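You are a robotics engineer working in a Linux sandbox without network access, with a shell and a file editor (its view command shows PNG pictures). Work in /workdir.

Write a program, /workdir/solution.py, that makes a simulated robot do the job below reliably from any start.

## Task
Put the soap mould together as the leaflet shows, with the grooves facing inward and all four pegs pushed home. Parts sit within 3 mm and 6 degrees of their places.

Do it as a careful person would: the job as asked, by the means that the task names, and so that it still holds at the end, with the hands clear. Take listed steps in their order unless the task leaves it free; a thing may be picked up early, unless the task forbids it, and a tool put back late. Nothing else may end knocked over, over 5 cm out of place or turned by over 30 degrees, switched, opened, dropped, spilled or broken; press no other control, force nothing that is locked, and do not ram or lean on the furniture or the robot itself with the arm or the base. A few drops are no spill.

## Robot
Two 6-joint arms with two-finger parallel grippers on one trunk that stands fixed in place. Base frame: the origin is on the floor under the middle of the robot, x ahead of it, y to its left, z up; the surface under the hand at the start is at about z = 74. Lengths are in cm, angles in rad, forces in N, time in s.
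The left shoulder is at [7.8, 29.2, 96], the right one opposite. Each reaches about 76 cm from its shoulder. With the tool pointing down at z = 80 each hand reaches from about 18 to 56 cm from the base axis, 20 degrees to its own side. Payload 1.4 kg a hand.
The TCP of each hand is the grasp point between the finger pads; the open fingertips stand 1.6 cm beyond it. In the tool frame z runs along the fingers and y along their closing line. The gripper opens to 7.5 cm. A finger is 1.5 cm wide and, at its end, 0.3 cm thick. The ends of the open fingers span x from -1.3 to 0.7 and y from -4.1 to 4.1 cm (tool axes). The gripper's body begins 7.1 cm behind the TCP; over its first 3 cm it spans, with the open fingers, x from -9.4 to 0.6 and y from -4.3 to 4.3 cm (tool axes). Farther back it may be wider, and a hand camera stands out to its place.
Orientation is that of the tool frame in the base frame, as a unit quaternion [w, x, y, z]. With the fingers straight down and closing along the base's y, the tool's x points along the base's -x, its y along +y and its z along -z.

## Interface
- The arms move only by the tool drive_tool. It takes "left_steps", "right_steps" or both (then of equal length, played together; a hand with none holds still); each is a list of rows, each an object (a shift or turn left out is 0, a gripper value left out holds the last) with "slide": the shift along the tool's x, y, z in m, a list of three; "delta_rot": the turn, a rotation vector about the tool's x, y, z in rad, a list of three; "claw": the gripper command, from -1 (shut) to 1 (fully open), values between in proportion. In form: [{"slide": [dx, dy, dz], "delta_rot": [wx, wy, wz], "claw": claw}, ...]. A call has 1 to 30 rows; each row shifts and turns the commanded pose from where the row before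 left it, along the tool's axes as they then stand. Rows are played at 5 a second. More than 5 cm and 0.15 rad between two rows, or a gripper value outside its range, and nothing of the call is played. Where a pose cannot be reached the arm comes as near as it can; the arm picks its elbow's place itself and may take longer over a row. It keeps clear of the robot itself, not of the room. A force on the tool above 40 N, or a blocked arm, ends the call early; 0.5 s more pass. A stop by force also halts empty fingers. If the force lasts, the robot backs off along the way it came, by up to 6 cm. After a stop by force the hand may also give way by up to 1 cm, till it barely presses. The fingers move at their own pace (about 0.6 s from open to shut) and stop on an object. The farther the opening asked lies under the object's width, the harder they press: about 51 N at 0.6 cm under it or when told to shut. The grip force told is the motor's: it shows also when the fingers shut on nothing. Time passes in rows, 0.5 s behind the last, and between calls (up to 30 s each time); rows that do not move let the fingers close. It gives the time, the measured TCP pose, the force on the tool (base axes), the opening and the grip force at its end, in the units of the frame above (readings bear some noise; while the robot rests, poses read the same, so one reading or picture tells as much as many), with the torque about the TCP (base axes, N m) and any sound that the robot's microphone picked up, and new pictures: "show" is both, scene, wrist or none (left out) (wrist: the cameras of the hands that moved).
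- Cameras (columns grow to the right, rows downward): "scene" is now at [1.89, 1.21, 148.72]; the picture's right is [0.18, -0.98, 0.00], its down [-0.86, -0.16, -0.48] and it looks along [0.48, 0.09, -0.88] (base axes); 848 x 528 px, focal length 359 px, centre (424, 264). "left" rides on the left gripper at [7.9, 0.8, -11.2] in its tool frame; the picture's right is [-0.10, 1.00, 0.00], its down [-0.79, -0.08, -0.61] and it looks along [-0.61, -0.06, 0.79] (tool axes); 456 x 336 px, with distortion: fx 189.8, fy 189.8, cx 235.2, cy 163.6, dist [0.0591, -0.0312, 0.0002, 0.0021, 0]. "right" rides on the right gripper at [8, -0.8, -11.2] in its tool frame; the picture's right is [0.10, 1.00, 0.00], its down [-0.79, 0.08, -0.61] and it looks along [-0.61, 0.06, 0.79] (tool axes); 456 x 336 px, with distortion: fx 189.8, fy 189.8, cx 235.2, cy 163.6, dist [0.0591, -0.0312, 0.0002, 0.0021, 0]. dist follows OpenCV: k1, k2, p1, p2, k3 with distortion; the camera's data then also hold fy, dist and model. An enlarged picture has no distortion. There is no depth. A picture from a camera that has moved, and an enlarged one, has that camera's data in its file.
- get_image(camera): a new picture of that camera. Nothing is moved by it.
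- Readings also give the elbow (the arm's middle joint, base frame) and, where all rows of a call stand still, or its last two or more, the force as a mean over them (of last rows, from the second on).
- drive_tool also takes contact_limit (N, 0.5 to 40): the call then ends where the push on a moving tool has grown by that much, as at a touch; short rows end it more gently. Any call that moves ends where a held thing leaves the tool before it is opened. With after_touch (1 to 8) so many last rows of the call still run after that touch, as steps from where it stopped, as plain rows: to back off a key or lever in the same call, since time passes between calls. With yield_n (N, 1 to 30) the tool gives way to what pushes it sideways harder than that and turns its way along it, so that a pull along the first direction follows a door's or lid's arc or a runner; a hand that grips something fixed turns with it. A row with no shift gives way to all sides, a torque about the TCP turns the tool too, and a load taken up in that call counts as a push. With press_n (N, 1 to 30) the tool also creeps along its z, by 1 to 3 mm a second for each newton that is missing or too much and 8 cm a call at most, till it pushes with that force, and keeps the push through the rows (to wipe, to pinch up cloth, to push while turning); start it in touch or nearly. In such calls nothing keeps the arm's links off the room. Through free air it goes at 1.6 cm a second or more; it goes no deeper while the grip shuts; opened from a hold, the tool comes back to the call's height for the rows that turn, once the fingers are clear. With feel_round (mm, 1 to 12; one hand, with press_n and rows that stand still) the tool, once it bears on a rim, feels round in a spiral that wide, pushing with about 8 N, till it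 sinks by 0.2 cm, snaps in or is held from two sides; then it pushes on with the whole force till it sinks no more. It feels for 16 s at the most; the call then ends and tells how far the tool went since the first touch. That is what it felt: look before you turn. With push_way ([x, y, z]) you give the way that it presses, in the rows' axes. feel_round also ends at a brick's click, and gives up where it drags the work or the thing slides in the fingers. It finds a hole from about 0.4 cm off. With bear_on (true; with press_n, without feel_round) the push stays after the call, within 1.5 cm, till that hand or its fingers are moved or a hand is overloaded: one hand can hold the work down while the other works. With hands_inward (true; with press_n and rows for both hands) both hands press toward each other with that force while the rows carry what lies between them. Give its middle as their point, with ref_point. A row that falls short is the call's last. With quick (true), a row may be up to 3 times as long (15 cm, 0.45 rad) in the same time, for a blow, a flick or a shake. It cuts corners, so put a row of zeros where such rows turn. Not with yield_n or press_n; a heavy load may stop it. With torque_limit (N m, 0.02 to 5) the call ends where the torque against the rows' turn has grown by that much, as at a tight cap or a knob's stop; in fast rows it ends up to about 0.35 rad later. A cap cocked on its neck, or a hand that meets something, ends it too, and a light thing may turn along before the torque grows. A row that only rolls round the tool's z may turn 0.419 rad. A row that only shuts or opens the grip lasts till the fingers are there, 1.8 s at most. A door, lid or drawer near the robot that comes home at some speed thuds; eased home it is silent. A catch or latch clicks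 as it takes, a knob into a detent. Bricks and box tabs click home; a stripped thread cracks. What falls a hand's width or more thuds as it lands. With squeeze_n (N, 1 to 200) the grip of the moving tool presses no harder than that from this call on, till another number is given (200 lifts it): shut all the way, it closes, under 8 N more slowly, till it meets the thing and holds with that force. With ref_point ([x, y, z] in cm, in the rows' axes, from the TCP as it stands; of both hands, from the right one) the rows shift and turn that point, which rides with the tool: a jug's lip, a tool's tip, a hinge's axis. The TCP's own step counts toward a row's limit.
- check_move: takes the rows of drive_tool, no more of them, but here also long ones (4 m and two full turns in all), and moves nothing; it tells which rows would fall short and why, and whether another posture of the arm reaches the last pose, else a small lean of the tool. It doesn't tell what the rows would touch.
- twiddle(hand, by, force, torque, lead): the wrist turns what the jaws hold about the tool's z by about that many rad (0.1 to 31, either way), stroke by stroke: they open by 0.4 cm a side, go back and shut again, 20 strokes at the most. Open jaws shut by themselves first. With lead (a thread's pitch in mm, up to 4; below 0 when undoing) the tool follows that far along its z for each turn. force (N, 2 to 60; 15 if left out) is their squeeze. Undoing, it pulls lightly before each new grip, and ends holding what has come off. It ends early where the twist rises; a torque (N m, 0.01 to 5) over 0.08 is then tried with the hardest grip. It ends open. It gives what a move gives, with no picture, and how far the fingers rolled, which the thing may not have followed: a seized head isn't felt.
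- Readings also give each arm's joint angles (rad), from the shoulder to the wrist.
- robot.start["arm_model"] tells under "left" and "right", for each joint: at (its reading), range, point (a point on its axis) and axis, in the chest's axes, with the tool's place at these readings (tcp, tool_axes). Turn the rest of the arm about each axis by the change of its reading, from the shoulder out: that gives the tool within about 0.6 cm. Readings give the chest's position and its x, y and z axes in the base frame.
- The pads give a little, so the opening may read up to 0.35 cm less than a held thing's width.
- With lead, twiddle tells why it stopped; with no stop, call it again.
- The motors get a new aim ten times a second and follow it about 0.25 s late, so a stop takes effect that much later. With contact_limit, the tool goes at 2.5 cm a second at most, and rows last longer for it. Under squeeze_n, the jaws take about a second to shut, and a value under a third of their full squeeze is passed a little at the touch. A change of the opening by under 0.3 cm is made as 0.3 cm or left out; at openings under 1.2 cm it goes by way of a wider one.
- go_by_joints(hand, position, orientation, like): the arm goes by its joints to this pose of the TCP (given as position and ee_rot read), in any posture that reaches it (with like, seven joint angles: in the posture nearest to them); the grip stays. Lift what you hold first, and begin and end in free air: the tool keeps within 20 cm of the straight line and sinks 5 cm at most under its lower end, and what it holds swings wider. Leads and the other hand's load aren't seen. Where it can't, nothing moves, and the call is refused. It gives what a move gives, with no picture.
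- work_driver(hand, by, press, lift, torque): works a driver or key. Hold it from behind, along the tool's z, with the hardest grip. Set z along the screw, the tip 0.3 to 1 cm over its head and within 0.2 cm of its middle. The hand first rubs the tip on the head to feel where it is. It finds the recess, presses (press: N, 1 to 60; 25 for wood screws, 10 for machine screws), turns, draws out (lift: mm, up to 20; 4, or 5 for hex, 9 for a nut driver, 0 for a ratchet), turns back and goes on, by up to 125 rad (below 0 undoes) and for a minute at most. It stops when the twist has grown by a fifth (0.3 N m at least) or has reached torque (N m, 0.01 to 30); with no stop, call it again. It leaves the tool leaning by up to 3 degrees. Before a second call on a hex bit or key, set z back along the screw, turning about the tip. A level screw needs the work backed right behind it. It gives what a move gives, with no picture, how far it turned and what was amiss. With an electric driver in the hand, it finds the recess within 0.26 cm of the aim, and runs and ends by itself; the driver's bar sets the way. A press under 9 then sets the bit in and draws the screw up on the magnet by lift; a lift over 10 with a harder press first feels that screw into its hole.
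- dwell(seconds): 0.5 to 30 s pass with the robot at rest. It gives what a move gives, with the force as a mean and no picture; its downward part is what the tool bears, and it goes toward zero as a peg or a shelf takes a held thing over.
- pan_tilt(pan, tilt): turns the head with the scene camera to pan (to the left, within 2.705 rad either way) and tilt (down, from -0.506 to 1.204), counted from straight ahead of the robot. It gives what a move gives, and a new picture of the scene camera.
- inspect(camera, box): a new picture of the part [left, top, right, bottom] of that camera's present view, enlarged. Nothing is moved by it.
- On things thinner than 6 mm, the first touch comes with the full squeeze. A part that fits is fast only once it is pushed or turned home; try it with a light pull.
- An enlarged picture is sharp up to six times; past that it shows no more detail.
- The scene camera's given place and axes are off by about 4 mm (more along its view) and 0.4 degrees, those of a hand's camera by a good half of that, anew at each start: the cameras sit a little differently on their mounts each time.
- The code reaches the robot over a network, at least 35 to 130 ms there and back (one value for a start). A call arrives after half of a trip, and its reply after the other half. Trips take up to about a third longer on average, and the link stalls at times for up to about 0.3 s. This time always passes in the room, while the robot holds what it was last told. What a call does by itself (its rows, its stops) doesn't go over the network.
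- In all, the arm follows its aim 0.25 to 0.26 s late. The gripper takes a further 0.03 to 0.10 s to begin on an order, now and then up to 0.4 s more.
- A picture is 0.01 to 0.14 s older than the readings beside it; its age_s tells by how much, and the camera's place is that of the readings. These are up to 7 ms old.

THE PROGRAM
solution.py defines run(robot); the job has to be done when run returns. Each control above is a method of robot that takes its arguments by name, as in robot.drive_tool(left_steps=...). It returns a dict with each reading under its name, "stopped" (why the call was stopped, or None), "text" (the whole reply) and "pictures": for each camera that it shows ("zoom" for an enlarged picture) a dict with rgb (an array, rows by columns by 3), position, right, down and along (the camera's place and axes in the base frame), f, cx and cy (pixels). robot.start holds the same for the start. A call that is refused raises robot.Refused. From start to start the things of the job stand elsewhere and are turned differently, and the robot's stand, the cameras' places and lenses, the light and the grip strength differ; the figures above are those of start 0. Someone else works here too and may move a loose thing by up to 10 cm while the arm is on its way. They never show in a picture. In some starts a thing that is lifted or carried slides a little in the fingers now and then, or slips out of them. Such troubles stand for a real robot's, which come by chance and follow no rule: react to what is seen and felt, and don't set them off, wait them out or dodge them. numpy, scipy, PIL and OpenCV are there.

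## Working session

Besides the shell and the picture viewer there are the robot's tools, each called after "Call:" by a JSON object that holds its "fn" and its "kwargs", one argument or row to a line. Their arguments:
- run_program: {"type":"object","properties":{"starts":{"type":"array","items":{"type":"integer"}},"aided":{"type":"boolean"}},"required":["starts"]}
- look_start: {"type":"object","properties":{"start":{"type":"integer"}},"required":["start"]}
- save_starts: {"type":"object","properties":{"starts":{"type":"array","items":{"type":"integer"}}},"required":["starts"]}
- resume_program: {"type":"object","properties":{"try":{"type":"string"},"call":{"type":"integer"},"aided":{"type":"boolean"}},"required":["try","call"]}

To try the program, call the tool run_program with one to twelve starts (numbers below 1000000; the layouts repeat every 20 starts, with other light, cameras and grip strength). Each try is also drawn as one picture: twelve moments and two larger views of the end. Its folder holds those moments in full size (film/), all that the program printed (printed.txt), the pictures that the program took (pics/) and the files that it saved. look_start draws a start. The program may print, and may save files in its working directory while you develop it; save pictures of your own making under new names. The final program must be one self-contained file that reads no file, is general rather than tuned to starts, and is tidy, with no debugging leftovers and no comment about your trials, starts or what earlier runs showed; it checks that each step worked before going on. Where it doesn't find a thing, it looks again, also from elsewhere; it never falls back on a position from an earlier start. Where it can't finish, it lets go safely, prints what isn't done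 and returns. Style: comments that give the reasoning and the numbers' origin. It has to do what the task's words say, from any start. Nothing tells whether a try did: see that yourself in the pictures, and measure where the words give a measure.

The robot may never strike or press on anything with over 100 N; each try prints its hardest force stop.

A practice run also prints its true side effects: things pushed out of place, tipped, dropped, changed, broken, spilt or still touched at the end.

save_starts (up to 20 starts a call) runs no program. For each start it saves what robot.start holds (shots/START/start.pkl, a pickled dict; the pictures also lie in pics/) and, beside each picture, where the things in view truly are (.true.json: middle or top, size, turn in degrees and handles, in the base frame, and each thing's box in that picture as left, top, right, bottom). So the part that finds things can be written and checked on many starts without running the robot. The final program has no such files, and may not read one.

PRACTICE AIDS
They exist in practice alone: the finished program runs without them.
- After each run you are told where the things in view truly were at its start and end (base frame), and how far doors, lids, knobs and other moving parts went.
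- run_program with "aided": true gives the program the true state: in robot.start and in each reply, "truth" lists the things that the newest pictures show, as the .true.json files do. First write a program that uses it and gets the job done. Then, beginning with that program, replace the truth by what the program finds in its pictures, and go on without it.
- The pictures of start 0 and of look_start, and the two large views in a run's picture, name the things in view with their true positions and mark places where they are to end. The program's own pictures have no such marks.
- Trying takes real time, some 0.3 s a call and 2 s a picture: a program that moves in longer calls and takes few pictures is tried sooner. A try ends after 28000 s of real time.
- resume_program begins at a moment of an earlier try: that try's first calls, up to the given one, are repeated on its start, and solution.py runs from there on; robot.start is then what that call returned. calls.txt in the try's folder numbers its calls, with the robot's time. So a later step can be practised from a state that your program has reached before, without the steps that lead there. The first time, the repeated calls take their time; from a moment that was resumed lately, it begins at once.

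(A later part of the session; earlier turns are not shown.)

```bash
cd /workdir && cut -c1-190 runs/012_start0/log.txt | grep -v '^ *[0-9]*    move' | sed -n 1,230p
```

```text
   0 STATE 0 open ['end board at (-13, 0)'] 2
  10 search base True [40.92 15.51 74.07] 92.55
  11 search long rack True [52.14 48.37 74.02] 172.51
  12 search short rack True [39.24 -27.22 73.99] 16.67
  14 search side board 1 True [48.08 37.75 74.07] 178.44
  14 search side board 2 True [45.66 41.23 74.05] 179.71
  16 search end board 1 True [46.50 -6.76 74.05] -2.84
  16 search end board 2 True [46.07 -11.79 74.07] 2.99
  17 search batten 1 True [47.55 65.00 74.08] 148.14
  17 search batten 2 True [67.56 7.18 74.11] 83.69
  19 search peg block True [58.50 -26.25 74.16] 153.70
  20 STATE 9 open ['end board at (-13, 0)'] 2
  29    look 1 l un 239 sup 0.60 0.70 low 0.54 hand [-0.11 -0.15 -0.24 | 0.9 -2.5  0.6]
  29 mount [ 0.23 -0.16  0.03 | 0.0  0.0 -0.0] 0.62 80 look 2
  29 STATE 13 open ['end board at (-13, 0)'] 2
  37    look 3 r un 251 sup 0.60 0.70 low 0.59 hand [ 0.29 -0.16  0.25 | 0.6 -1.2 -1.8]
  37 mount [-0.20 -0.39  0.07 | 0.0 -0.0 -0.1] 0.49 80 look 4
  37 STATE 18 open ['end board at (-13, 0)'] 2
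  38 PULL base left 15.00 3.00
  47    look 5 l un 155 sup 0.57 0.70 low 0.54 hand [ 0.21 -0.25  0.08 |-0.2  0.3  0.0] base [-0.01  0.00  0.00 |-0.0 -0.0  0.0] 0.76
  49    look 6 l un 8 sup 0.71 0.69 low 0.54 hand [-0.09 -0.02  0.01 |-0.0  0.0  0.1] base [-0.00  0.00  0.00 |-0.0 -0.0 -0.0] 0.78
  50    look 7 l un 3 sup 0.76 0.69 low 0.54 hand [ 0.00  0.01  0.02 | 0.1 -0.0 -0.0] base [-0.00  0.00  0.00 |-0.0 -0.0 -0.0] 0.79
  51 pulled -0.01 0.02 [3.60 -0.50 0.50]
  52 pulled 0.33 -0.07 [5.80 -0.30 -0.20]
  53 pulled 0.94 0.14 [6.10 -0.30 2.10]
  55 pulled 1.70 0.22 [5.60 -0.10 4.00]
  56 pulled 2.46 0.27 [7.00 0.10 4.90]
  57 pulled 2.54 0.36 [5.60 1.30 7.70]
  57 pulled 2.60 0.24 [6.60 1.00 9.30]
  59 STATE 37 open ['end board at (-13, 0)'] 2
  61 PULL batten 2 left 9 50.00 2.50 101.37
  64    look 8 l un 45 sup 0.80 0.70 low 0.61 hand [-0.03  0.12 -0.20 | 0.4  0.6  0.7] batten 2 [-0.01 -0.01 -0.00 |-0.0 -0.0 -0.0] 0.81
  66    look 9 l un 8 sup 0.65 0.69 low 0.61 hand [ 0.10  0.08 -0.10 |-0.0  0.1  0.2] batten 2 [-0.01 -0.00 -0.00 |-0.0  0.0 -0.0] 0.74
  68    look 10 l un 3 sup 0.50 0.68 low 0.60 hand [ 0.02 -0.07 -0.04 |-0.1  0.0  0.2] batten 2 [ 0.01  0.00 -0.00 |-0.0  0.0  0.0] 0.66
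  69 pulled 0.27 0.08 [-3.30 0.70 0.70]
  70 pulled 1.43 -0.13 [1.80 -0.30 -0.20]
  71 pulled 2.39 0.05 [3.20 -1.50 0.60]
  73 STATE 51 open ['end board at (-13, 0)'] 2
  74 PULL batten 2 left 9 40.00 8.50 6.74
  77    look 11 l un 19 sup 0.78 0.70 low 0.62 hand [-0.21 -0.02  0.23 |-0.7 -0.5 -0.6] batten 2 [-0.00 -0.01  0.00 |-0.0  0.0 -0.0] 0.81
  79    look 12 l un 8 sup 0.77 0.70 low 0.61 hand [ 0.13  0.10 -0.14 | 0.2  0.2 -0.1] batten 2 [ 0.00  0.00 -0.00 |-0.0 -0.0 -0.0] 0.80
  80    look 13 l un 3 sup 0.74 0.68 low 0.61 hand [ 0.18 -0.24  0.13 | 0.1 -0.0  0.1] batten 2 [ 0.01 -0.00  0.00 |-0.0 -0.0  0.0] 0.77
  82    look 14 l un 0 sup 0.75 0.68 low 0.62 hand [ 0.10 -0.02  0.01 | 0.0  0.0  0.1] batten 2 [-0.01 -0.00  0.00 |-0.0 -0.0 -0.0] 0.77
  83    look 15 l un 1 sup 0.77 0.69 low 0.61 hand [-0.07 -0.03 -0.04 | 0.1  0.1 -0.0] batten 2 [-0.00  0.00 -0.00 |-0.0  0.0  0.0] 0.79
  84 pulled 0.17 0.30 [0.20 0.50 1.10]
  85 pulled 1.26 -0.12 [4.70 -0.80 -1.40]
  86 pulled 2.43 -0.04 [3.00 -0.30 1.10]
  87 pulled 3.56 -0.02 [3.20 -1.00 0.50]
  88 pulled 4.80 -0.02 [1.80 -0.40 1.30]
  89 pulled 6.00 -0.01 [1.70 0.00 0.00]
  91 pulled 7.07 0.05 [3.00 -0.60 1.20]
  92 pulled 8.36 0.02 [2.80 -0.20 0.10]
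  93 STATE 76 open ['end board at (-13, 0)'] 2
  94 STATE 76 open ['end board at (-13, 0)'] 2
  96 HOP end board 1 right at 0, heading 180, pitch 20 -> a free place at (30, 15) 8.16 2
 107    look 16 r un 190 sup 0.62 0.68 low 0.48 hand [ 0.08 -0.26 -0.20 |-0.0  0.5 -0.2] end board 1 [ 0.01 -0.00  0.00 |-0.0 -0.0 -0.1] 0.58
 109    look 17 r un 5 sup 0.58 0.69 low 0.51 hand [-0.05 -0.21 -0.02 | 0.1 -0.1  0.2] end board 1 [ 0.00 -0.00  0.00 | 0.0  0.0  0.1] 0.56
 111    look 18 r un 3 sup 0.54 0.68 low 0.51 hand [ 0.07  0.16  0.04 |-0.1 -0.0 -0.2] end board 1 [-0.00  0.01 -0.00 | 0.0  0.0  0.1] 0.51
 121    look 19 r un 62 sup 0.59 0.55 0.55 low 0.46 hand [-0.42 -0.09  0.51 | 1.1  0.2 -0.1] end board 1 [ 0.06  0.05  0.07 | 0.2 -0.2 -0.5] 0.46
 125    look 20 r un 8 sup 0.52 0.55 0.57 low 0.47 hand [ 0.02  0.08  0.04 |-0.0 -0.0 -0.2] end board 1 [-0.00 -0.02  0.01 | 0.1  0.0  0.1] 0.47
 128    look 21 r un 1 sup 0.45 0.57 0.58 low 0.48 hand [-0.04  0.00 -0.02 | 0.1 -0.1 -0.1] end board 1 [ 0.01 -0.00  0.01 |-0.2 -0.2  0.1] 0.48
 128 stage 1 -0.33 short 0.02 [-0.11  0.06 -0.33 | 0.1 -0.0 -0.1] [-0.50 -0.80 6.60]
 132    look 22 r un 3 sup 0.58 0.59 low 0.50 hand [ 0.03  0.01  0.09 |-0.2  0.1  0.1] end board 1 [-0.12  0.01  0.00 |-0.0 -0.0 -0.0] 0.50
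 132 let go end board 1 [-0.03  0.07  0.00 |-0.0 -0.0  0.1]
 132 STATE 106 open ['end board at (-13, 0)'] 2
 132 HOP end board 1 left at 0, heading 0, pitch 10 -> end board at (13, 0) 4.00 1
 143    look 23 l un 211 sup 0.62 0.66 low 0.55 hand [-0.30  0.44  0.09 |-1.0 -0.4 -0.5] end board 1 [ 0.00  0.00  0.00 |-0.0 -0.0  0.0] 0.55
 145    look 24 l un 3 sup 0.58 0.68 low 0.56 hand [-0.07 -0.01 -0.01 | 0.1  0.0  0.1] end board 1 [-0.00 -0.00  0.00 |-0.0 -0.0 -0.0] 0.56
 147    look 25 l un 3 sup 0.48 0.68 low 0.51 hand [ 0.05  0.05  0.02 |-0.0 -0.0  0.1] end board 1 [ 0.01 -0.00  0.00 |-0.0 -0.0  0.0] 0.51
 159    look 26 l un 50 sup 0.56 0.51 0.59 low 0.47 hand [ 0.26  0.34 -0.20 | 0.6 -0.0  0.3] end board 1 [-0.02 -0.01  0.03 | 0.0  0.1  0.1] 0.51
 163    look 27 l un 9 sup 0.55 0.49 0.52 low 0.44 hand [-0.07  0.12  0.03 |-0.0 -0.0 -0.3] end board 1 [ 0.00 -0.01  0.01 |-0.1 -0.1  0.1] 0.44
 166    look 28 l un 1 sup 0.52 0.48 0.49 low 0.41 hand [-0.02  0.00  0.02 |-0.0 -0.1 -0.0] end board 1 [ 0.01  0.01  0.01 |-0.1 -0.0 -0.1] 0.41
 170    look 29 l un 1 sup 0.51 0.45 0.53 low 0.43 hand [ 0.01 -0.00  0.01 |-0.0  0.0  0.0] end board 1 [-0.00  0.00  0.03 | 0.0  0.1  0.0] 0.43
 170 stage 1 0.05 short 0.08 [ 0.05 -0.02 -0.03 |-0.0  0.1 -0.1] [-0.80 -0.30 0.40]
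 173    look 30 l un 0 sup 0.52 0.44 0.53 low 0.42 hand [-0.05 -0.08 -0.08 | 0.0 -0.1  0.1] end board 1 [ 0.02 -0.03 -0.02 | 0.0  0.1 -0.1] 0.42
 173 stage 2 -0.33 short 0.06 [-0.00 -0.03 -0.39 | 0.0  0.1 -0.1] [-0.70 0.20 9.70]
 178    look 31 l un 3 sup 0.54 0.64 low 0.48 hand [ 0.08 -0.05  0.10 | 0.0  0.2  0.1] base [-0.01 -0.01  0.00 |-0.0 -0.0  0.0] 0.73
 178 let go end board 1 [ 0.04  0.02  0.02 |-0.1  0.0  0.0]
 178 STATE 144 open ['end board at (-13, 0)'] 1
 178 HOP end board 2 right at 0, heading 180, pitch 10 -> end board at (-13, 0) 4.00 1
 186    look 32 r un 225 sup 0.63 0.64 low 0.42 hand [ 0.18 -0.43 -0.55 |-1.2  0.3  0.2] end board 2 [ 0.00  0.00 -0.00 |-0.0 -0.0 -0.0] 0.64
 188    look 33 r un 5 sup 0.64 0.63 low 0.47 hand [-0.04 -0.27 -0.06 |-0.3  0.1 -0.0] end board 2 [ 0.00 -0.01  0.00 |-0.0 -0.0 -0.0] 0.63
 190    look 34 r un 3 sup 0.61 0.64 low 0.49 hand [-0.06  0.08  0.05 | 0.2 -0.0  0.2] end board 2 [ 0.00 -0.00 -0.00 |-0.0 -0.0 -0.0] 0.59
 199    look 35 r un 20 sup 0.57 0.44 0.72 low 0.48 hand [ 0.35  0.48  0.20 | 0.4  0.2 -0.2] end board 2 [ 0.01  0.01  0.17 |-0.3 -0.2 -0.2] 0.52
 203    look 36 r un 9 sup 0.57 0.43 0.65 low 0.47 hand [-0.04 -0.11 -0.01 | 0.1 -0.2 -0.1] end board 2 [-0.01 -0.01 -0.05 |-0.1  0.0  0.1] 0.47
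 206    look 37 r un 1 sup 0.56 0.44 0.66 low 0.46 hand [-0.08 -0.11  0.05 | 0.1 -0.1  0.1] end board 2 [ 0.00 -0.00  0.03 | 0.1 -0.0 -0.1] 0.46
 210    look 38 r un 1 sup 0.53 0.44 0.68 low 0.45 hand [-0.06  0.02 -0.01 |-0.1 -0.0  0.0] end board 2 [-0.01 -0.00  0.02 |-0.0 -0.2 -0.0] 0.45
 210 stage 1 0.05 short 0.39 [-0.07 -0.02 -0.25 |-0.1 -0.6  0.2] [0.30 -0.80 -0.40]
 214    look 39 r un 1 sup 0.55 0.42 0.68 low 0.45 hand [ 0.02 -0.01 -0.01 | 0.0  0.0  0.0] end board 2 [-0.01  0.01 -0.02 |-0.1  0.2  0.0] 0.45
 214 stage 1 0.05 short 0.23 [-0.02 -0.00 -0.18 | 0.2  0.0  0.2] [-0.20 -0.60 -1.00]
 218    look 40 r un 0 sup 0.54 0.48 0.68 low 0.47 hand [ 0.01  0.03 -0.01 |-0.0 -0.0 -0.0] end board 2 [ 0.01 -0.01  0.01 | 0.1 -0.1 -0.0] 0.47
 218 stage 2 -0.33 short 0.04 [-0.07  0.01 -0.36 | 0.1  0.0  0.2] [-1.10 -0.20 0.80]
 222    look 41 r un 4 sup 0.58 0.60 low 0.55 hand [-0.04 -0.04  0.08 |-0.0  0.2  0.1] base [ 0.03 -0.00  0.00 |-0.0 -0.0  0.0] 0.67
 222 let go end board 2 [ 0.02  0.03  0.01 |-0.1 -0.1 -0.0]
 222 STATE 186 open ['side board at (0, -8)'] 2
 223 HOP side board 2 left at -4, heading 0, pitch 0 -> side board at (0, 8) 8.23 1
 234    look 42 l un 135 sup 0.57 0.54 low 0.42 hand [ 0.06  0.24  0.12 | 0.3  0.0 -0.2] side board 2 [-0.01 -0.00 -0.00 |-0.0  0.0 -0.0] 0.50
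 236    look 43 l un 5 sup 0.57 0.53 low 0.47 hand [ 0.06  0.12 -0.01 | 0.1  0.0 -0.1] side board 2 [ 0.01  0.00 -0.00 |-0.0 -0.0 -0.0] 0.48
 239    look 44 l un 3 sup 0.57 0.51 low 0.40 hand [-0.01 -0.05 -0.01 | 0.0 -0.0 -0.0] side board 2 [-0.01 -0.00 -0.00 |-0.0 -0.0 -0.0] 0.40
 251    look 45 l un 68 sup 0.46 0.40 0.56 low 0.45 hand [ 0.45  0.12 -0.07 | 1.0 -0.3 -0.2] side board 2 [-0.05 -0.02  0.06 | 0.2  0.3 -0.1] 0.48
 254    look 46 l un 10 sup 0.40 0.34 0.50 low 0.42 hand [ 0.07 -0.01  0.03 |-0.0  0.1  0.4] side board 2 [-0.00  0.01  0.02 |-0.3 -0.1  0.1] 0.42
 257    look 47 l un 1 sup 0.40 0.34 0.52 low 0.40 hand [-0.00  0.02  0.01 | 0.1  0.0  0.0] side board 2 [-0.00  0.01  0.01 |-0.1  0.1  0.0] 0.40
 261    look 48 l un 2 sup 0.41 0.26 0.51 low 0.38 hand [-0.00  0.03  0.03 |-0.0  0.1 -0.1] side board 2 [-0.00 -0.00  0.01 | 0.1 -0.1 -0.1] 0.38
 261 stage 1 2.10 short 2.73 [ 0.02  0.41 -0.06 |-1.0 -0.1  0.4] [-1.10 0.50 -1.50]
 266    look 49 l un 3 sup 0.46 0.31 0.54 low 0.38 hand [-0.02  0.06 -0.01 |-0.1 -0.1 -0.0] side board 2 [ 0.02 -0.00 -0.02 | 0.0 -0.1 -0.0] 0.38
 266 stage 2 -0.90 short 0.21 [ 0.02  0.94 -0.05 |-2.0 -0.2 -0.0] [-3.90 -0.60 -0.20]
 273    look 50 l un 5 sup 0.45 0.33 0.54 low 0.38 hand [ 0.01 -0.00  0.01 |-0.1  0.0 -0.0] side board 2 [ 0.01  0.03  0.03 | 0.0 -0.0  0.0] 0.38
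 273 stage 2 -0.90 short 0.23 [ 0.06  0.94 -0.05 |-2.3 -0.1 -0.0] [-4.30 0.20 -0.40]
 279    look 51 l un 6 sup 0.45 0.32 0.54 low 0.38 hand [-0.00  0.00 -0.02 |-0.0 -0.0  0.0] side board 2 [ 0.02 -0.02 -0.01 | 0.3 -0.1  0.0] 0.38
 279 stage 2 -0.90 short 0.18 [ 0.04  0.93 -0.01 |-1.8  0.0  0.0] [-4.20 0.00 0.80]
 285    look 52 l un 6 sup 0.45 0.33 0.54 low 0.38 hand [-0.01 -0.01  0.01 | 0.0 -0.0  0.0] side board 2 [-0.02 -0.01  0.01 | 0.0 -0.0  0.1] 0.38
 285 stage 2 -0.90 short 0.20 [ 0.11  0.95 -0.10 |-1.8 -0.2  0.0] [-4.10 0.70 -1.00]
 292    look 53 l un 5 sup 0.44 0.27 0.53 low 0.37 hand [ 0.01  0.03  0.01 | 0.0  0.0 -0.1] side board 2 [ 0.02  0.02  0.02 |-0.0 -0.0 -0.0] 0.37
 292 stage 2 -0.90 short 0.25 [-0.03  0.95 -0.05 |-2.5 -0.0  0.0] [-4.60 -0.30 0.00]
 298    look 54 l un 5 sup 0.44 0.28 0.52 low 0.36 hand [ 0.01 -0.01 -0.00 | 0.0  0.1  0.1] side board 2 [-0.02 -0.01  0.01 |-0.1 -0.1 -0.0] 0.36
 298 stage 2 -0.90 short 0.52 [ 0.04  1.04 -0.00 |-2.3 -0.0  0.6] [-4.20 -0.60 2.10]
 305    look 55 l un 6 sup 0.43 0.30 0.53 low 0.38 hand [-0.03 -0.01 -0.01 | 0.0 -0.2 -0.0] side board 2 [ 0.00 -0.00 -0.02 | 0.1  0.0  0.0] 0.38
 305 stage 2 -0.90 short 0.21 [ 0.01  0.95 -0.14 |-1.8 -0.4 -0.1] [-3.40 -1.80 -0.80]
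 312    look 56 l un 5 sup 0.41 0.29 0.53 low 0.35 hand [-0.00  0.01 -0.01 |-0.4  0.2  0.0] side board 2 [ 0.04  0.04  0.05 | 0.2  0.3 -0.1] 0.35
 312 stage 2 -0.90 short 0.75 [-0.03  1.11 -0.06 |-2.7  0.1  0.9] [-3.40 0.10 1.60]
 319    look 57 l un 5 sup 0.42 0.27 0.52 low 0.35 hand [ 0.00  0.00 -0.01 | 0.3 -0.0 -0.0] side board 2 [-0.01 -0.01 -0.05 |-0.1 -0.5 -0.0] 0.35
 319 stage 2 -0.90 short 0.40 [ 0.04  1.01 -0.01 |-1.8  0.0  0.5] [-3.00 -0.80 0.40]
 326    look 58 l un 5 sup 0.43 0.27 0.53 low 0.36 hand [ 0.04  0.03  0.03 | 0.1 -0.0 -0.1] side board 2 [-0.01 -0.01  0.02 |-0.0  0.1  0.1] 0.36
 326 stage 2 -0.90 short 0.19 [-0.02  0.95 -0.06 |-1.7 -0.1 -0.0] [-3.50 -1.70 -0.50]
 332    look 59 l un 5 sup 0.45 0.25 0.52 low 0.35 hand [ 0.01 -0.03 -0.06 |-0.1  0.1  0.0] side board 2 [ 0.01 -0.00 -0.00 |-0.0  0.0  0.2] 0.35
 332 stage 2 -0.90 short 0.81 [ 0.09  1.39 -0.02 |-3.2  0.1 -0.3] [-4.40 -0.80 7.40]
 339    look 60 l un 6 sup 0.45 0.35 0.52 low 0.38 hand [-0.03  0.01  0.05 | 0.1 -0.2  0.1] side board 2 [-0.02 -0.00 -0.00 |-0.2 -0.1 -0.1] 0.38
 339 stage 2 -0.90 short 0.28 [ 0.13  0.98 -0.17 |-2.0 -0.5  0.1] [-3.10 0.00 -1.00]
 346    look 61 l un 5 sup 0.44 0.24 0.48 low 0.36 hand [ 0.02 -0.02  0.00 |-0.1  0.1 -0.1] side board 2 [ 0.00 -0.01  0.01 | 0.3  0.4 -0.0] 0.36
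 346 stage 2 -0.90 short 0.21 [ 0.03  0.96 -0.01 |-1.7  0.1  0.0] [-4.60 -2.40 1.20]
 353    look 62 l un 6 sup 0.45 0.31 0.53 low 0.37 hand [-0.06 -0.01 -0.01 |-0.0 -0.1 -0.0] side board 2 [ 0.03  0.04 -0.00 |-0.3 -0.4  0.0] 0.37
 353 stage 2 -0.90 short 0.53 [ 0.07  1.04 -0.02 |-2.3 -0.2  0.6] [-3.80 0.80 0.20]
 359    look 63 l un 5 sup 0.42 0.37 0.52 low 0.37 hand [ 0.00  0.01  0.02 | 0.2 -0.2 -0.0] side board 2 [-0.01 -0.03 -0.00 | 0.1 -0.1  0.0] 0.37
 359 stage 2 -0.90 short 0.22 [ 0.02  0.98 -0.17 |-1.2 -0.1  0.1] [-3.20 -1.60 -2.50]
 363 TROUBLE the side board 2 does not go into its seat
 363 STATE 290 open ['side board at (0, -8)'] 2
 373 STATE 297 open ['side board at (0, -8)'] 2
 374 HOP side board 2 left at -4, heading 0, pitch 0 -> side board at (0, 8) 6.55 1
 381    look 64 l un 100 sup 0.42 0.41 0.57 low 0.44 hand [-0.07 -0.09  0.06 | 0.1 -0.2 -0.2] side board 2 [-0.00 -0.01  0.00 | 0.1  0.2  0.1] 0.46
 384    look 65 l un 9 sup 0.38 0.34 0.51 low 0.41 hand [ 0.00 -0.07 -0.01 |-0.1  0.1  0.1] side board 2 [ 0.00  0.00 -0.01 |-0.1  0.1 -0.1] 0.41
 387    look 66 l un 1 sup 0.40 0.31 0.51 low 0.40 hand [ 0.07  0.06 -0.01 | 0.1 -0.0  0.1] side board 2 [ 0.00  0.00  0.00 |-0.2  0.1 -0.1] 0.40
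 390    look 67 l un 2 sup 0.41 0.22 0.50 low 0.39 hand [-0.00  0.03 -0.02 |-0.0  0.2 -0.0] side board 2 [-0.02 -0.00  0.00 | 0.1 -0.0  0.0] 0.39
 390 stage 1 2.10 short 2.47 [ 0.04  0.34 -0.00 |-0.3 -0.0  0.0] [-1.30 0.70 -0.40]
 395    look 68 l un 3 sup 0.44 0.27 0.53 low 0.36 hand [ 0.01  0.05 -0.04 |-0.2  0.0  0.0] side board 2 [-0.00 -0.02  0.00 | 0.1 -0.1  0.0] 0.36
 395 stage 2 -0.90 short 0.16 [ 0.06  0.94 -0.03 |-1.4 -0.0  0.0] [-2.40 -0.90 -0.50]
 400    look 69 l un 4 sup 0.49 0.53 low 0.39 hand [-0.11 -0.14 -0.00 | 0.0 -0.1 -0.3] base [-0.02 -0.00 -0.00 |-0.0 -0.0  0.0] 0.71
 400 let go side board 2 [ 0.09 -0.13 -0.03 | 0.9  0.1  0.1]
 400 STATE 322 open ['side board at (0, -8)'] 1
 400 HOP side board 1 left at 0, heading 0, pitch 15 -> side board at (0, -8) 4.04 1
 404    look 70 l un 58 sup 0.62 0.56 low 0.46 hand [ 0.19  0.15 -0.20 | 0.6  0.6  0.5] side board 1 [-0.00  0.00 -0.00 |-0.0  0.0  0.0] 0.61
 406    look 71 l un 5 sup 0.58 0.54 low 0.46 hand [-0.02  0.25  0.03 |-0.0  0.1 -0.2] side board 1 [-0.00 -0.00 -0.00 |-0.0  0.0  0.0] 0.59
 408    look 72 l un 3 sup 0.55 0.54 low 0.44 hand [ 0.02 -0.03  0.01 |-0.1  0.1 -0.1] side board 1 [ 0.00 -0.00  0.00 |-0.0  0.0  0.0] 0.56
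 419    look 73 l un 54 sup 0.49 0.40 0.59 low 0.43 hand [-0.44 -0.18  0.20 |-0.2  0.6  0.0] side board 1 [ 0.05 -0.07  0.02 |-0.8 -0.1  0.2] 0.49
 422    look 74 l un 9 sup 0.38 0.43 0.56 low 0.41 hand [-0.15  0.00  0.04 | 0.0  0.1  0.2] side board 1 [-0.03 -0.02 -0.01 |-0.3 -0.0  0.0] 0.53
 426    look 75 l un 1 sup 0.44 0.45 0.50 low 0.33 hand [ 0.03 -0.00  0.04 | 0.0 -0.0 -0.0] side board 1 [ 0.04 -0.01 -0.01 |-0.4 -0.0 -0.0] 0.43
 430    look 76 l un 2 sup 0.48 0.39 0.50 low 0.39 hand [ 0.18  0.11 -0.04 |-0.1 -0.0 -0.3] side board 1 [-0.00 -0.00 -0.01 | 0.0 -0.1 -0.0] 0.44
 430 stage 1 2.10 short 2.76 [ 0.08  0.46 -0.05 |-0.8  0.1 -0.3] [3.70 -0.60 -0.10]
 435    look 77 l un 3 sup 0.27 0.28 0.51 low 0.28 hand [-0.00  0.11  0.03 |-0.2 -0.1  0.0] side board 1 [ 0.03 -0.01  0.04 |-0.0 -0.2  0.0] 0.43
 435 stage 2 -0.90 short 0.16 [-0.01  0.89 -0.09 |-2.0 -0.1  0.5] [5.40 0.80 -3.00]
 440    look 78 l un 4 sup 0.29 0.51 low 0.28 hand [-0.19 -0.23  0.02 | 0.4  0.0  0.2] base [ 0.00 -0.01 -0.00 |-0.0  0.0  0.0] 0.44
 440 let go side board 1 [-0.02 -0.14  0.02 |-0.8 -0.0 -0.0]
 440 STATE 358 open ['peg at (-13, -9)'] 4
 441 HOP peg 4 right at 0, heading 0, pitch 20 -> peg at (-13, 9) 8.16 2
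 451    look 79 r un 166 sup 0.64 0.64 low 0.43 hand [-0.15 -0.58 -0.34 |-0.3  0.2  0.1] peg block [ 0.01 -0.01  0.00 | 0.0 -0.0 -0.1] 0.68
 453    look 80 r un 3 sup 0.62 0.63 low 0.43 hand [-0.06 -0.12  0.02 | 0.1 -0.1  0.1] peg block [-0.00  0.00  0.00 |-0.0 -0.0  0.0] 0.67
 455    look 81 r un 3 sup 0.58 0.63 low 0.42 hand [ 0.08  0.16 -0.02 |-0.1  0.1 -0.1] peg block [-0.00  0.00 -0.00 | 0.0 -0.0  0.0] 0.69
 457    look 82 r un 0 sup 0.58 0.63 low 0.43 hand [ 0.04  0.06  0.03 | 0.0  0.0 -0.1] peg block [ 0.00 -0.00  0.00 |-0.0 -0.0 -0.0] 0.68
 458    look 83 r un 0 sup 0.59 0.62 low 0.43 hand [-0.01  0.01 -0.02 | 0.0  0.0  0.0] peg block [ 0.00  0.00 -0.00 |-0.0 -0.0  0.0] 0.68
 471    look 84 r un 87 sup 0.45 0.44 0.44 low 0.28 hand [-0.65  0.10  0.49 | 1.4  0.0 -0.3] peg 4 [ 0.00 -0.05 -0.02 |-0.4 -0.2 -0.0] 0.28
 474    look 85 r un 5 sup 0.45 0.39 0.44 low 0.29 hand [-0.13  0.14 -0.07 | 0.1 -0.1 -0.3] peg 4 [-0.02  0.00 -0.05 | 0.1  0.4 -0.0] 0.29
 477    look 86 r un 1 sup 0.48 0.41 0.44 low 0.32 hand [ 0.07 -0.01  0.08 |-0.0 -0.0 -0.0] peg 4 [-0.00  0.00  0.07 | 0.1 -0.2  0.0] 0.32
 481    look 87 r un 1 sup 0.48 0.35 0.44 low 0.26 hand [-0.00 -0.01  0.02 | 0.1 -0.0  0.0] peg 4 [ 0.03  0.00  0.01 | 0.1  0.0 -0.0] 0.26
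 481 stage 1 2.93 short 2.96 [ 0.01  0.00 -0.04 | 0.4 -0.0  0.2] [-0.30 0.30 1.40]
 483 stage 2 2.07 short 2.12 [-0.05  0.07 -0.03 | 0.3  0.0  0.1] [0.60 1.70 0.50]
 485 stage 3 1.21 short 1.22 [ 0.01  0.03 -0.01 | 0.3  0.0  0.2] [-1.00 -0.80 1.20]
 488 stage 4 0.36 short 0.47 [-0.07 -0.05 -0.09 | 0.3  0.0  0.2] [1.40 2.10 -0.20]
 491 missing peg 4 0.13 58 look 88
 494 TROUBLE the peg 4 is not where it was
 494 STATE 400 open ['peg at (-13, -9)'] 4
 509 STATE 408 open ['peg at (-13, -9)'] 4
 509 HOP peg 4 right at 0, heading 0, pitch 20 -> peg at (-13, 9) 8.08 2
 520    look 89 r un 247 sup 0.46 0.38 0.35 low 0.29 hand [ 0.01  0.03  0.06 | 0.2 -0.1 -0.0] peg 4 [ 0.05 -0.00  0.01 |-0.3 -0.4 -0.0] 0.29
 523    look 90 r un 5 sup 0.46 0.40 0.36 low 0.28 hand [-0.06  0.00 -0.07 | 0.1  0.1  0.1] peg 4 [ 0.02 -0.03 -0.04 | 0.1  0.3 -0.0] 0.28
 526    look 91 r un 1 sup 0.47 0.38 0.37 low 0.28 hand [ 0.03  0.06  0.04 |-0.0 -0.0 -0.0] peg 4 [-0.03  0.04  0.02 | 0.1 -0.3 -0.0] 0.28
 530    look 92 r un 1 sup 0.47 0.44 0.37 low 0.27 hand [ 0.02 -0.05  0.00 | 0.0  0.0  0.0] peg 4 [-0.01 -0.01  0.03 |-0.1 -0.1 -0.0] 0.27
 530 stage 1 2.93 short 2.95 [-0.01 -0.06 -0.02 | 0.1  0.2  0.0] [-1.00 0.40 0.50]
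 533 stage 2 2.07 short 2.18 [-0.06 -0.04 -0.09 | 0.2  0.1  0.0] [-0.50 0.10 1.20]
 535 stage 3 1.21 short 1.26 [-0.02 -0.05 -0.04 | 0.1  0.2  0.1] [-0.40 0.60 0.00]
 538 stage 4 0.36 short 0.46 [-0.07  0.00 -0.08 | 0.2  0.1  0.0] [-0.50 0.80 1.20]
 542 missing peg 4 0.14 60 look 93
 547 TROUBLE the peg 4 is not where it was
 547 STATE 432 open ['peg at (-13, -9)'] 4
 560 STATE 440 open ['peg at (-13, -9)'] 4
 560 HOP peg 4 right at 0, heading 0, pitch 20 -> peg at (-13, 9) 8.08 2
 571    look 94 r un 248 sup 0.48 0.39 0.34 low 0.31 hand [ 0.00  0.01  0.01 |-0.0  0.0 -0.2] peg 4 [ 0.04 -0.03 -0.03 |-0.3 -0.1 -0.0] 0.31
 574    look 95 r un 5 sup 0.47 0.36 0.36 low 0.26 hand [ 0.00  0.04 -0.03 | 0.1 -0.0  0.1] peg 4 [ 0.01  0.08  0.00 | 0.1  0.1 -0.0] 0.26
 577    look 96 r un 1 sup 0.45 0.38 0.36 low 0.25 hand [-0.08  0.00 -0.07 |-0.2 -0.1  0.1] peg 4 [ 0.02  0.03 -0.07 | 0.5  0.3  0.0] 0.30
 581    look 97 r un 1 sup 0.47 0.40 0.36 low 0.26 hand [ 0.14 -0.08  0.08 | 0.1  0.0  0.1] peg 4 [-0.01 -0.04  0.06 |-0.0 -0.4  0.0] 0.26
 581 stage 1 2.93 short 2.94 [-0.03 -0.06  0.01 | 0.0  0.6  0.1] [-0.10 -1.60 0.80]
 583 stage 2 2.07 short 2.11 [-0.01 -0.02 -0.03 |-0.0  0.2  0.2] [-0.40 -1.00 0.30]
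 584 stage 3 1.21 short 1.29 [ 0.00 -0.04 -0.08 |-0.0  0.2  0.2] [-0.20 0.00 1.30]
 586 stage 4 0.36 short 0.43 [-0.02 -0.02 -0.07 |-0.1  0.3  0.3] [0.30 -0.60 0.90]
 590 missing peg 4 0.12 59 look 98
 593 TROUBLE the peg 4 is not where it was
 593 STATE 464 open ['peg at (-13, -9)'] 4
 605 STATE 472 open ['peg at (-13, -9)'] 4
 605 HOP peg 4 right at 0, heading 0, pitch 20 -> peg at (-13, 9) 8.08 2
 616    look 99 r un 248 sup 0.47 0.45 0.35 low 0.33 hand [-0.07  0.05  0.02 |-0.1  0.1 -0.4] peg 4 [-0.02 -0.05  0.01 |-0.6  0.2 -0.0] 0.34
 619    look 100 r un 5 sup 0.47 0.42 0.36 low 0.28 hand [ 0.02 -0.01 -0.05 | 0.2 -0.0  0.2] peg 4 [-0.00 -0.00 -0.02 | 0.3  0.3 -0.0] 0.29
 622    look 101 r un 1 sup 0.48 0.37 0.37 low 0.27 hand [-0.03  0.06  0.03 |-0.2 -0.0 -0.0] peg 4 [-0.00  0.04  0.03 | 0.2 -0.1 -0.0] 0.27
 626    look 102 r un 1 sup 0.47 0.41 0.36 low 0.25 hand [ 0.02 -0.02 -0.01 | 0.1  0.0  0.0] peg 4 [ 0.01  0.01  0.01 |-0.1 -0.1 -0.0] 0.29
 626 stage 1 2.93 short 2.99 [ 0.04 -0.08 -0.08 |-0.1  0.1  0.2] [-0.80 1.00 0.40]
 629 stage 2 2.07 short 2.16 [-0.01 -0.03 -0.09 |-0.1  0.1  0.2] [-0.30 -0.50 1.00]
 632 stage 3 1.21 short 1.34 [-0.01 -0.04 -0.13 |-0.1  0.1  0.2] [-0.10 0.80 1.30]
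 635 stage 4 0.36 short 0.45 [-0.03 -0.00 -0.09 |-0.1  0.1  0.1] [-0.70 0.00 0.90]
 638 missing peg 4 0.15 58 look 103
 642 TROUBLE the peg 4 is not where it was
 642 STATE 496 open ['peg at (-13, -9)'] 4
 655 STATE 504 open ['peg at (-13, -9)'] 4
 655 HOP peg 4 right at 0, heading 0, pitch 20 -> peg at (-13, 9) 8.08 2
 665    look 104 r un 248 sup 0.45 0.42 0.34 low 0.32 hand [ 0.02  0.07  0.09 | 0.1  0.2 -0.3] peg 4 [-0.11 -0.04 -0.05 |-0.2  0.2  0.0] 0.32
 669    look 105 r un 5 sup 0.47 0.41 0.37 low 0.28 hand [-0.06 -0.06 -0.09 |-0.0 -0.2  0.2] peg 4 [ 0.09  0.02  0.02 | 0.2  0.1  0.0] 0.30
 672    look 106 r un 1 sup 0.47 0.37 0.36 low 0.26 hand [ 0.06 -0.03  0.01 |-0.1 -0.0  0.1] peg 4 [ 0.02  0.04  0.03 | 0.1 -0.0 -0.0] 0.29
 676    look 107 r un 1 sup 0.47 0.42 0.36 low 0.25 hand [ 0.06 -0.11 -0.03 | 0.1 -0.0  0.1] peg 4 [ 0.01 -0.02  0.01 | 0.1 -0.1  0.0] 0.29
 676 stage 1 2.93 short 3.01 [ 0.02 -0.04 -0.09 | 0.3  0.0 -0.0] [0.60 -0.40 -0.20]
 680 stage 2 2.07 short 2.09 [ 0.02 -0.03 -0.02 | 0.3  0.0  0.1] [0.30 -0.30 0.50]
 682 stage 3 1.21 short 1.26 [-0.00 -0.01 -0.04 | 0.2  0.0  0.1] [-0.30 0.50 0.10]
 684 stage 4 0.36 short 0.42 [-0.00 -0.00 -0.06 | 0.2 -0.0  0.1] [0.10 0.60 1.30]
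 687 missing peg 4 0.16 59 look 108
 691 TROUBLE the peg 4 is not where it was
```

View /workdir/runs/012_start0/film.png

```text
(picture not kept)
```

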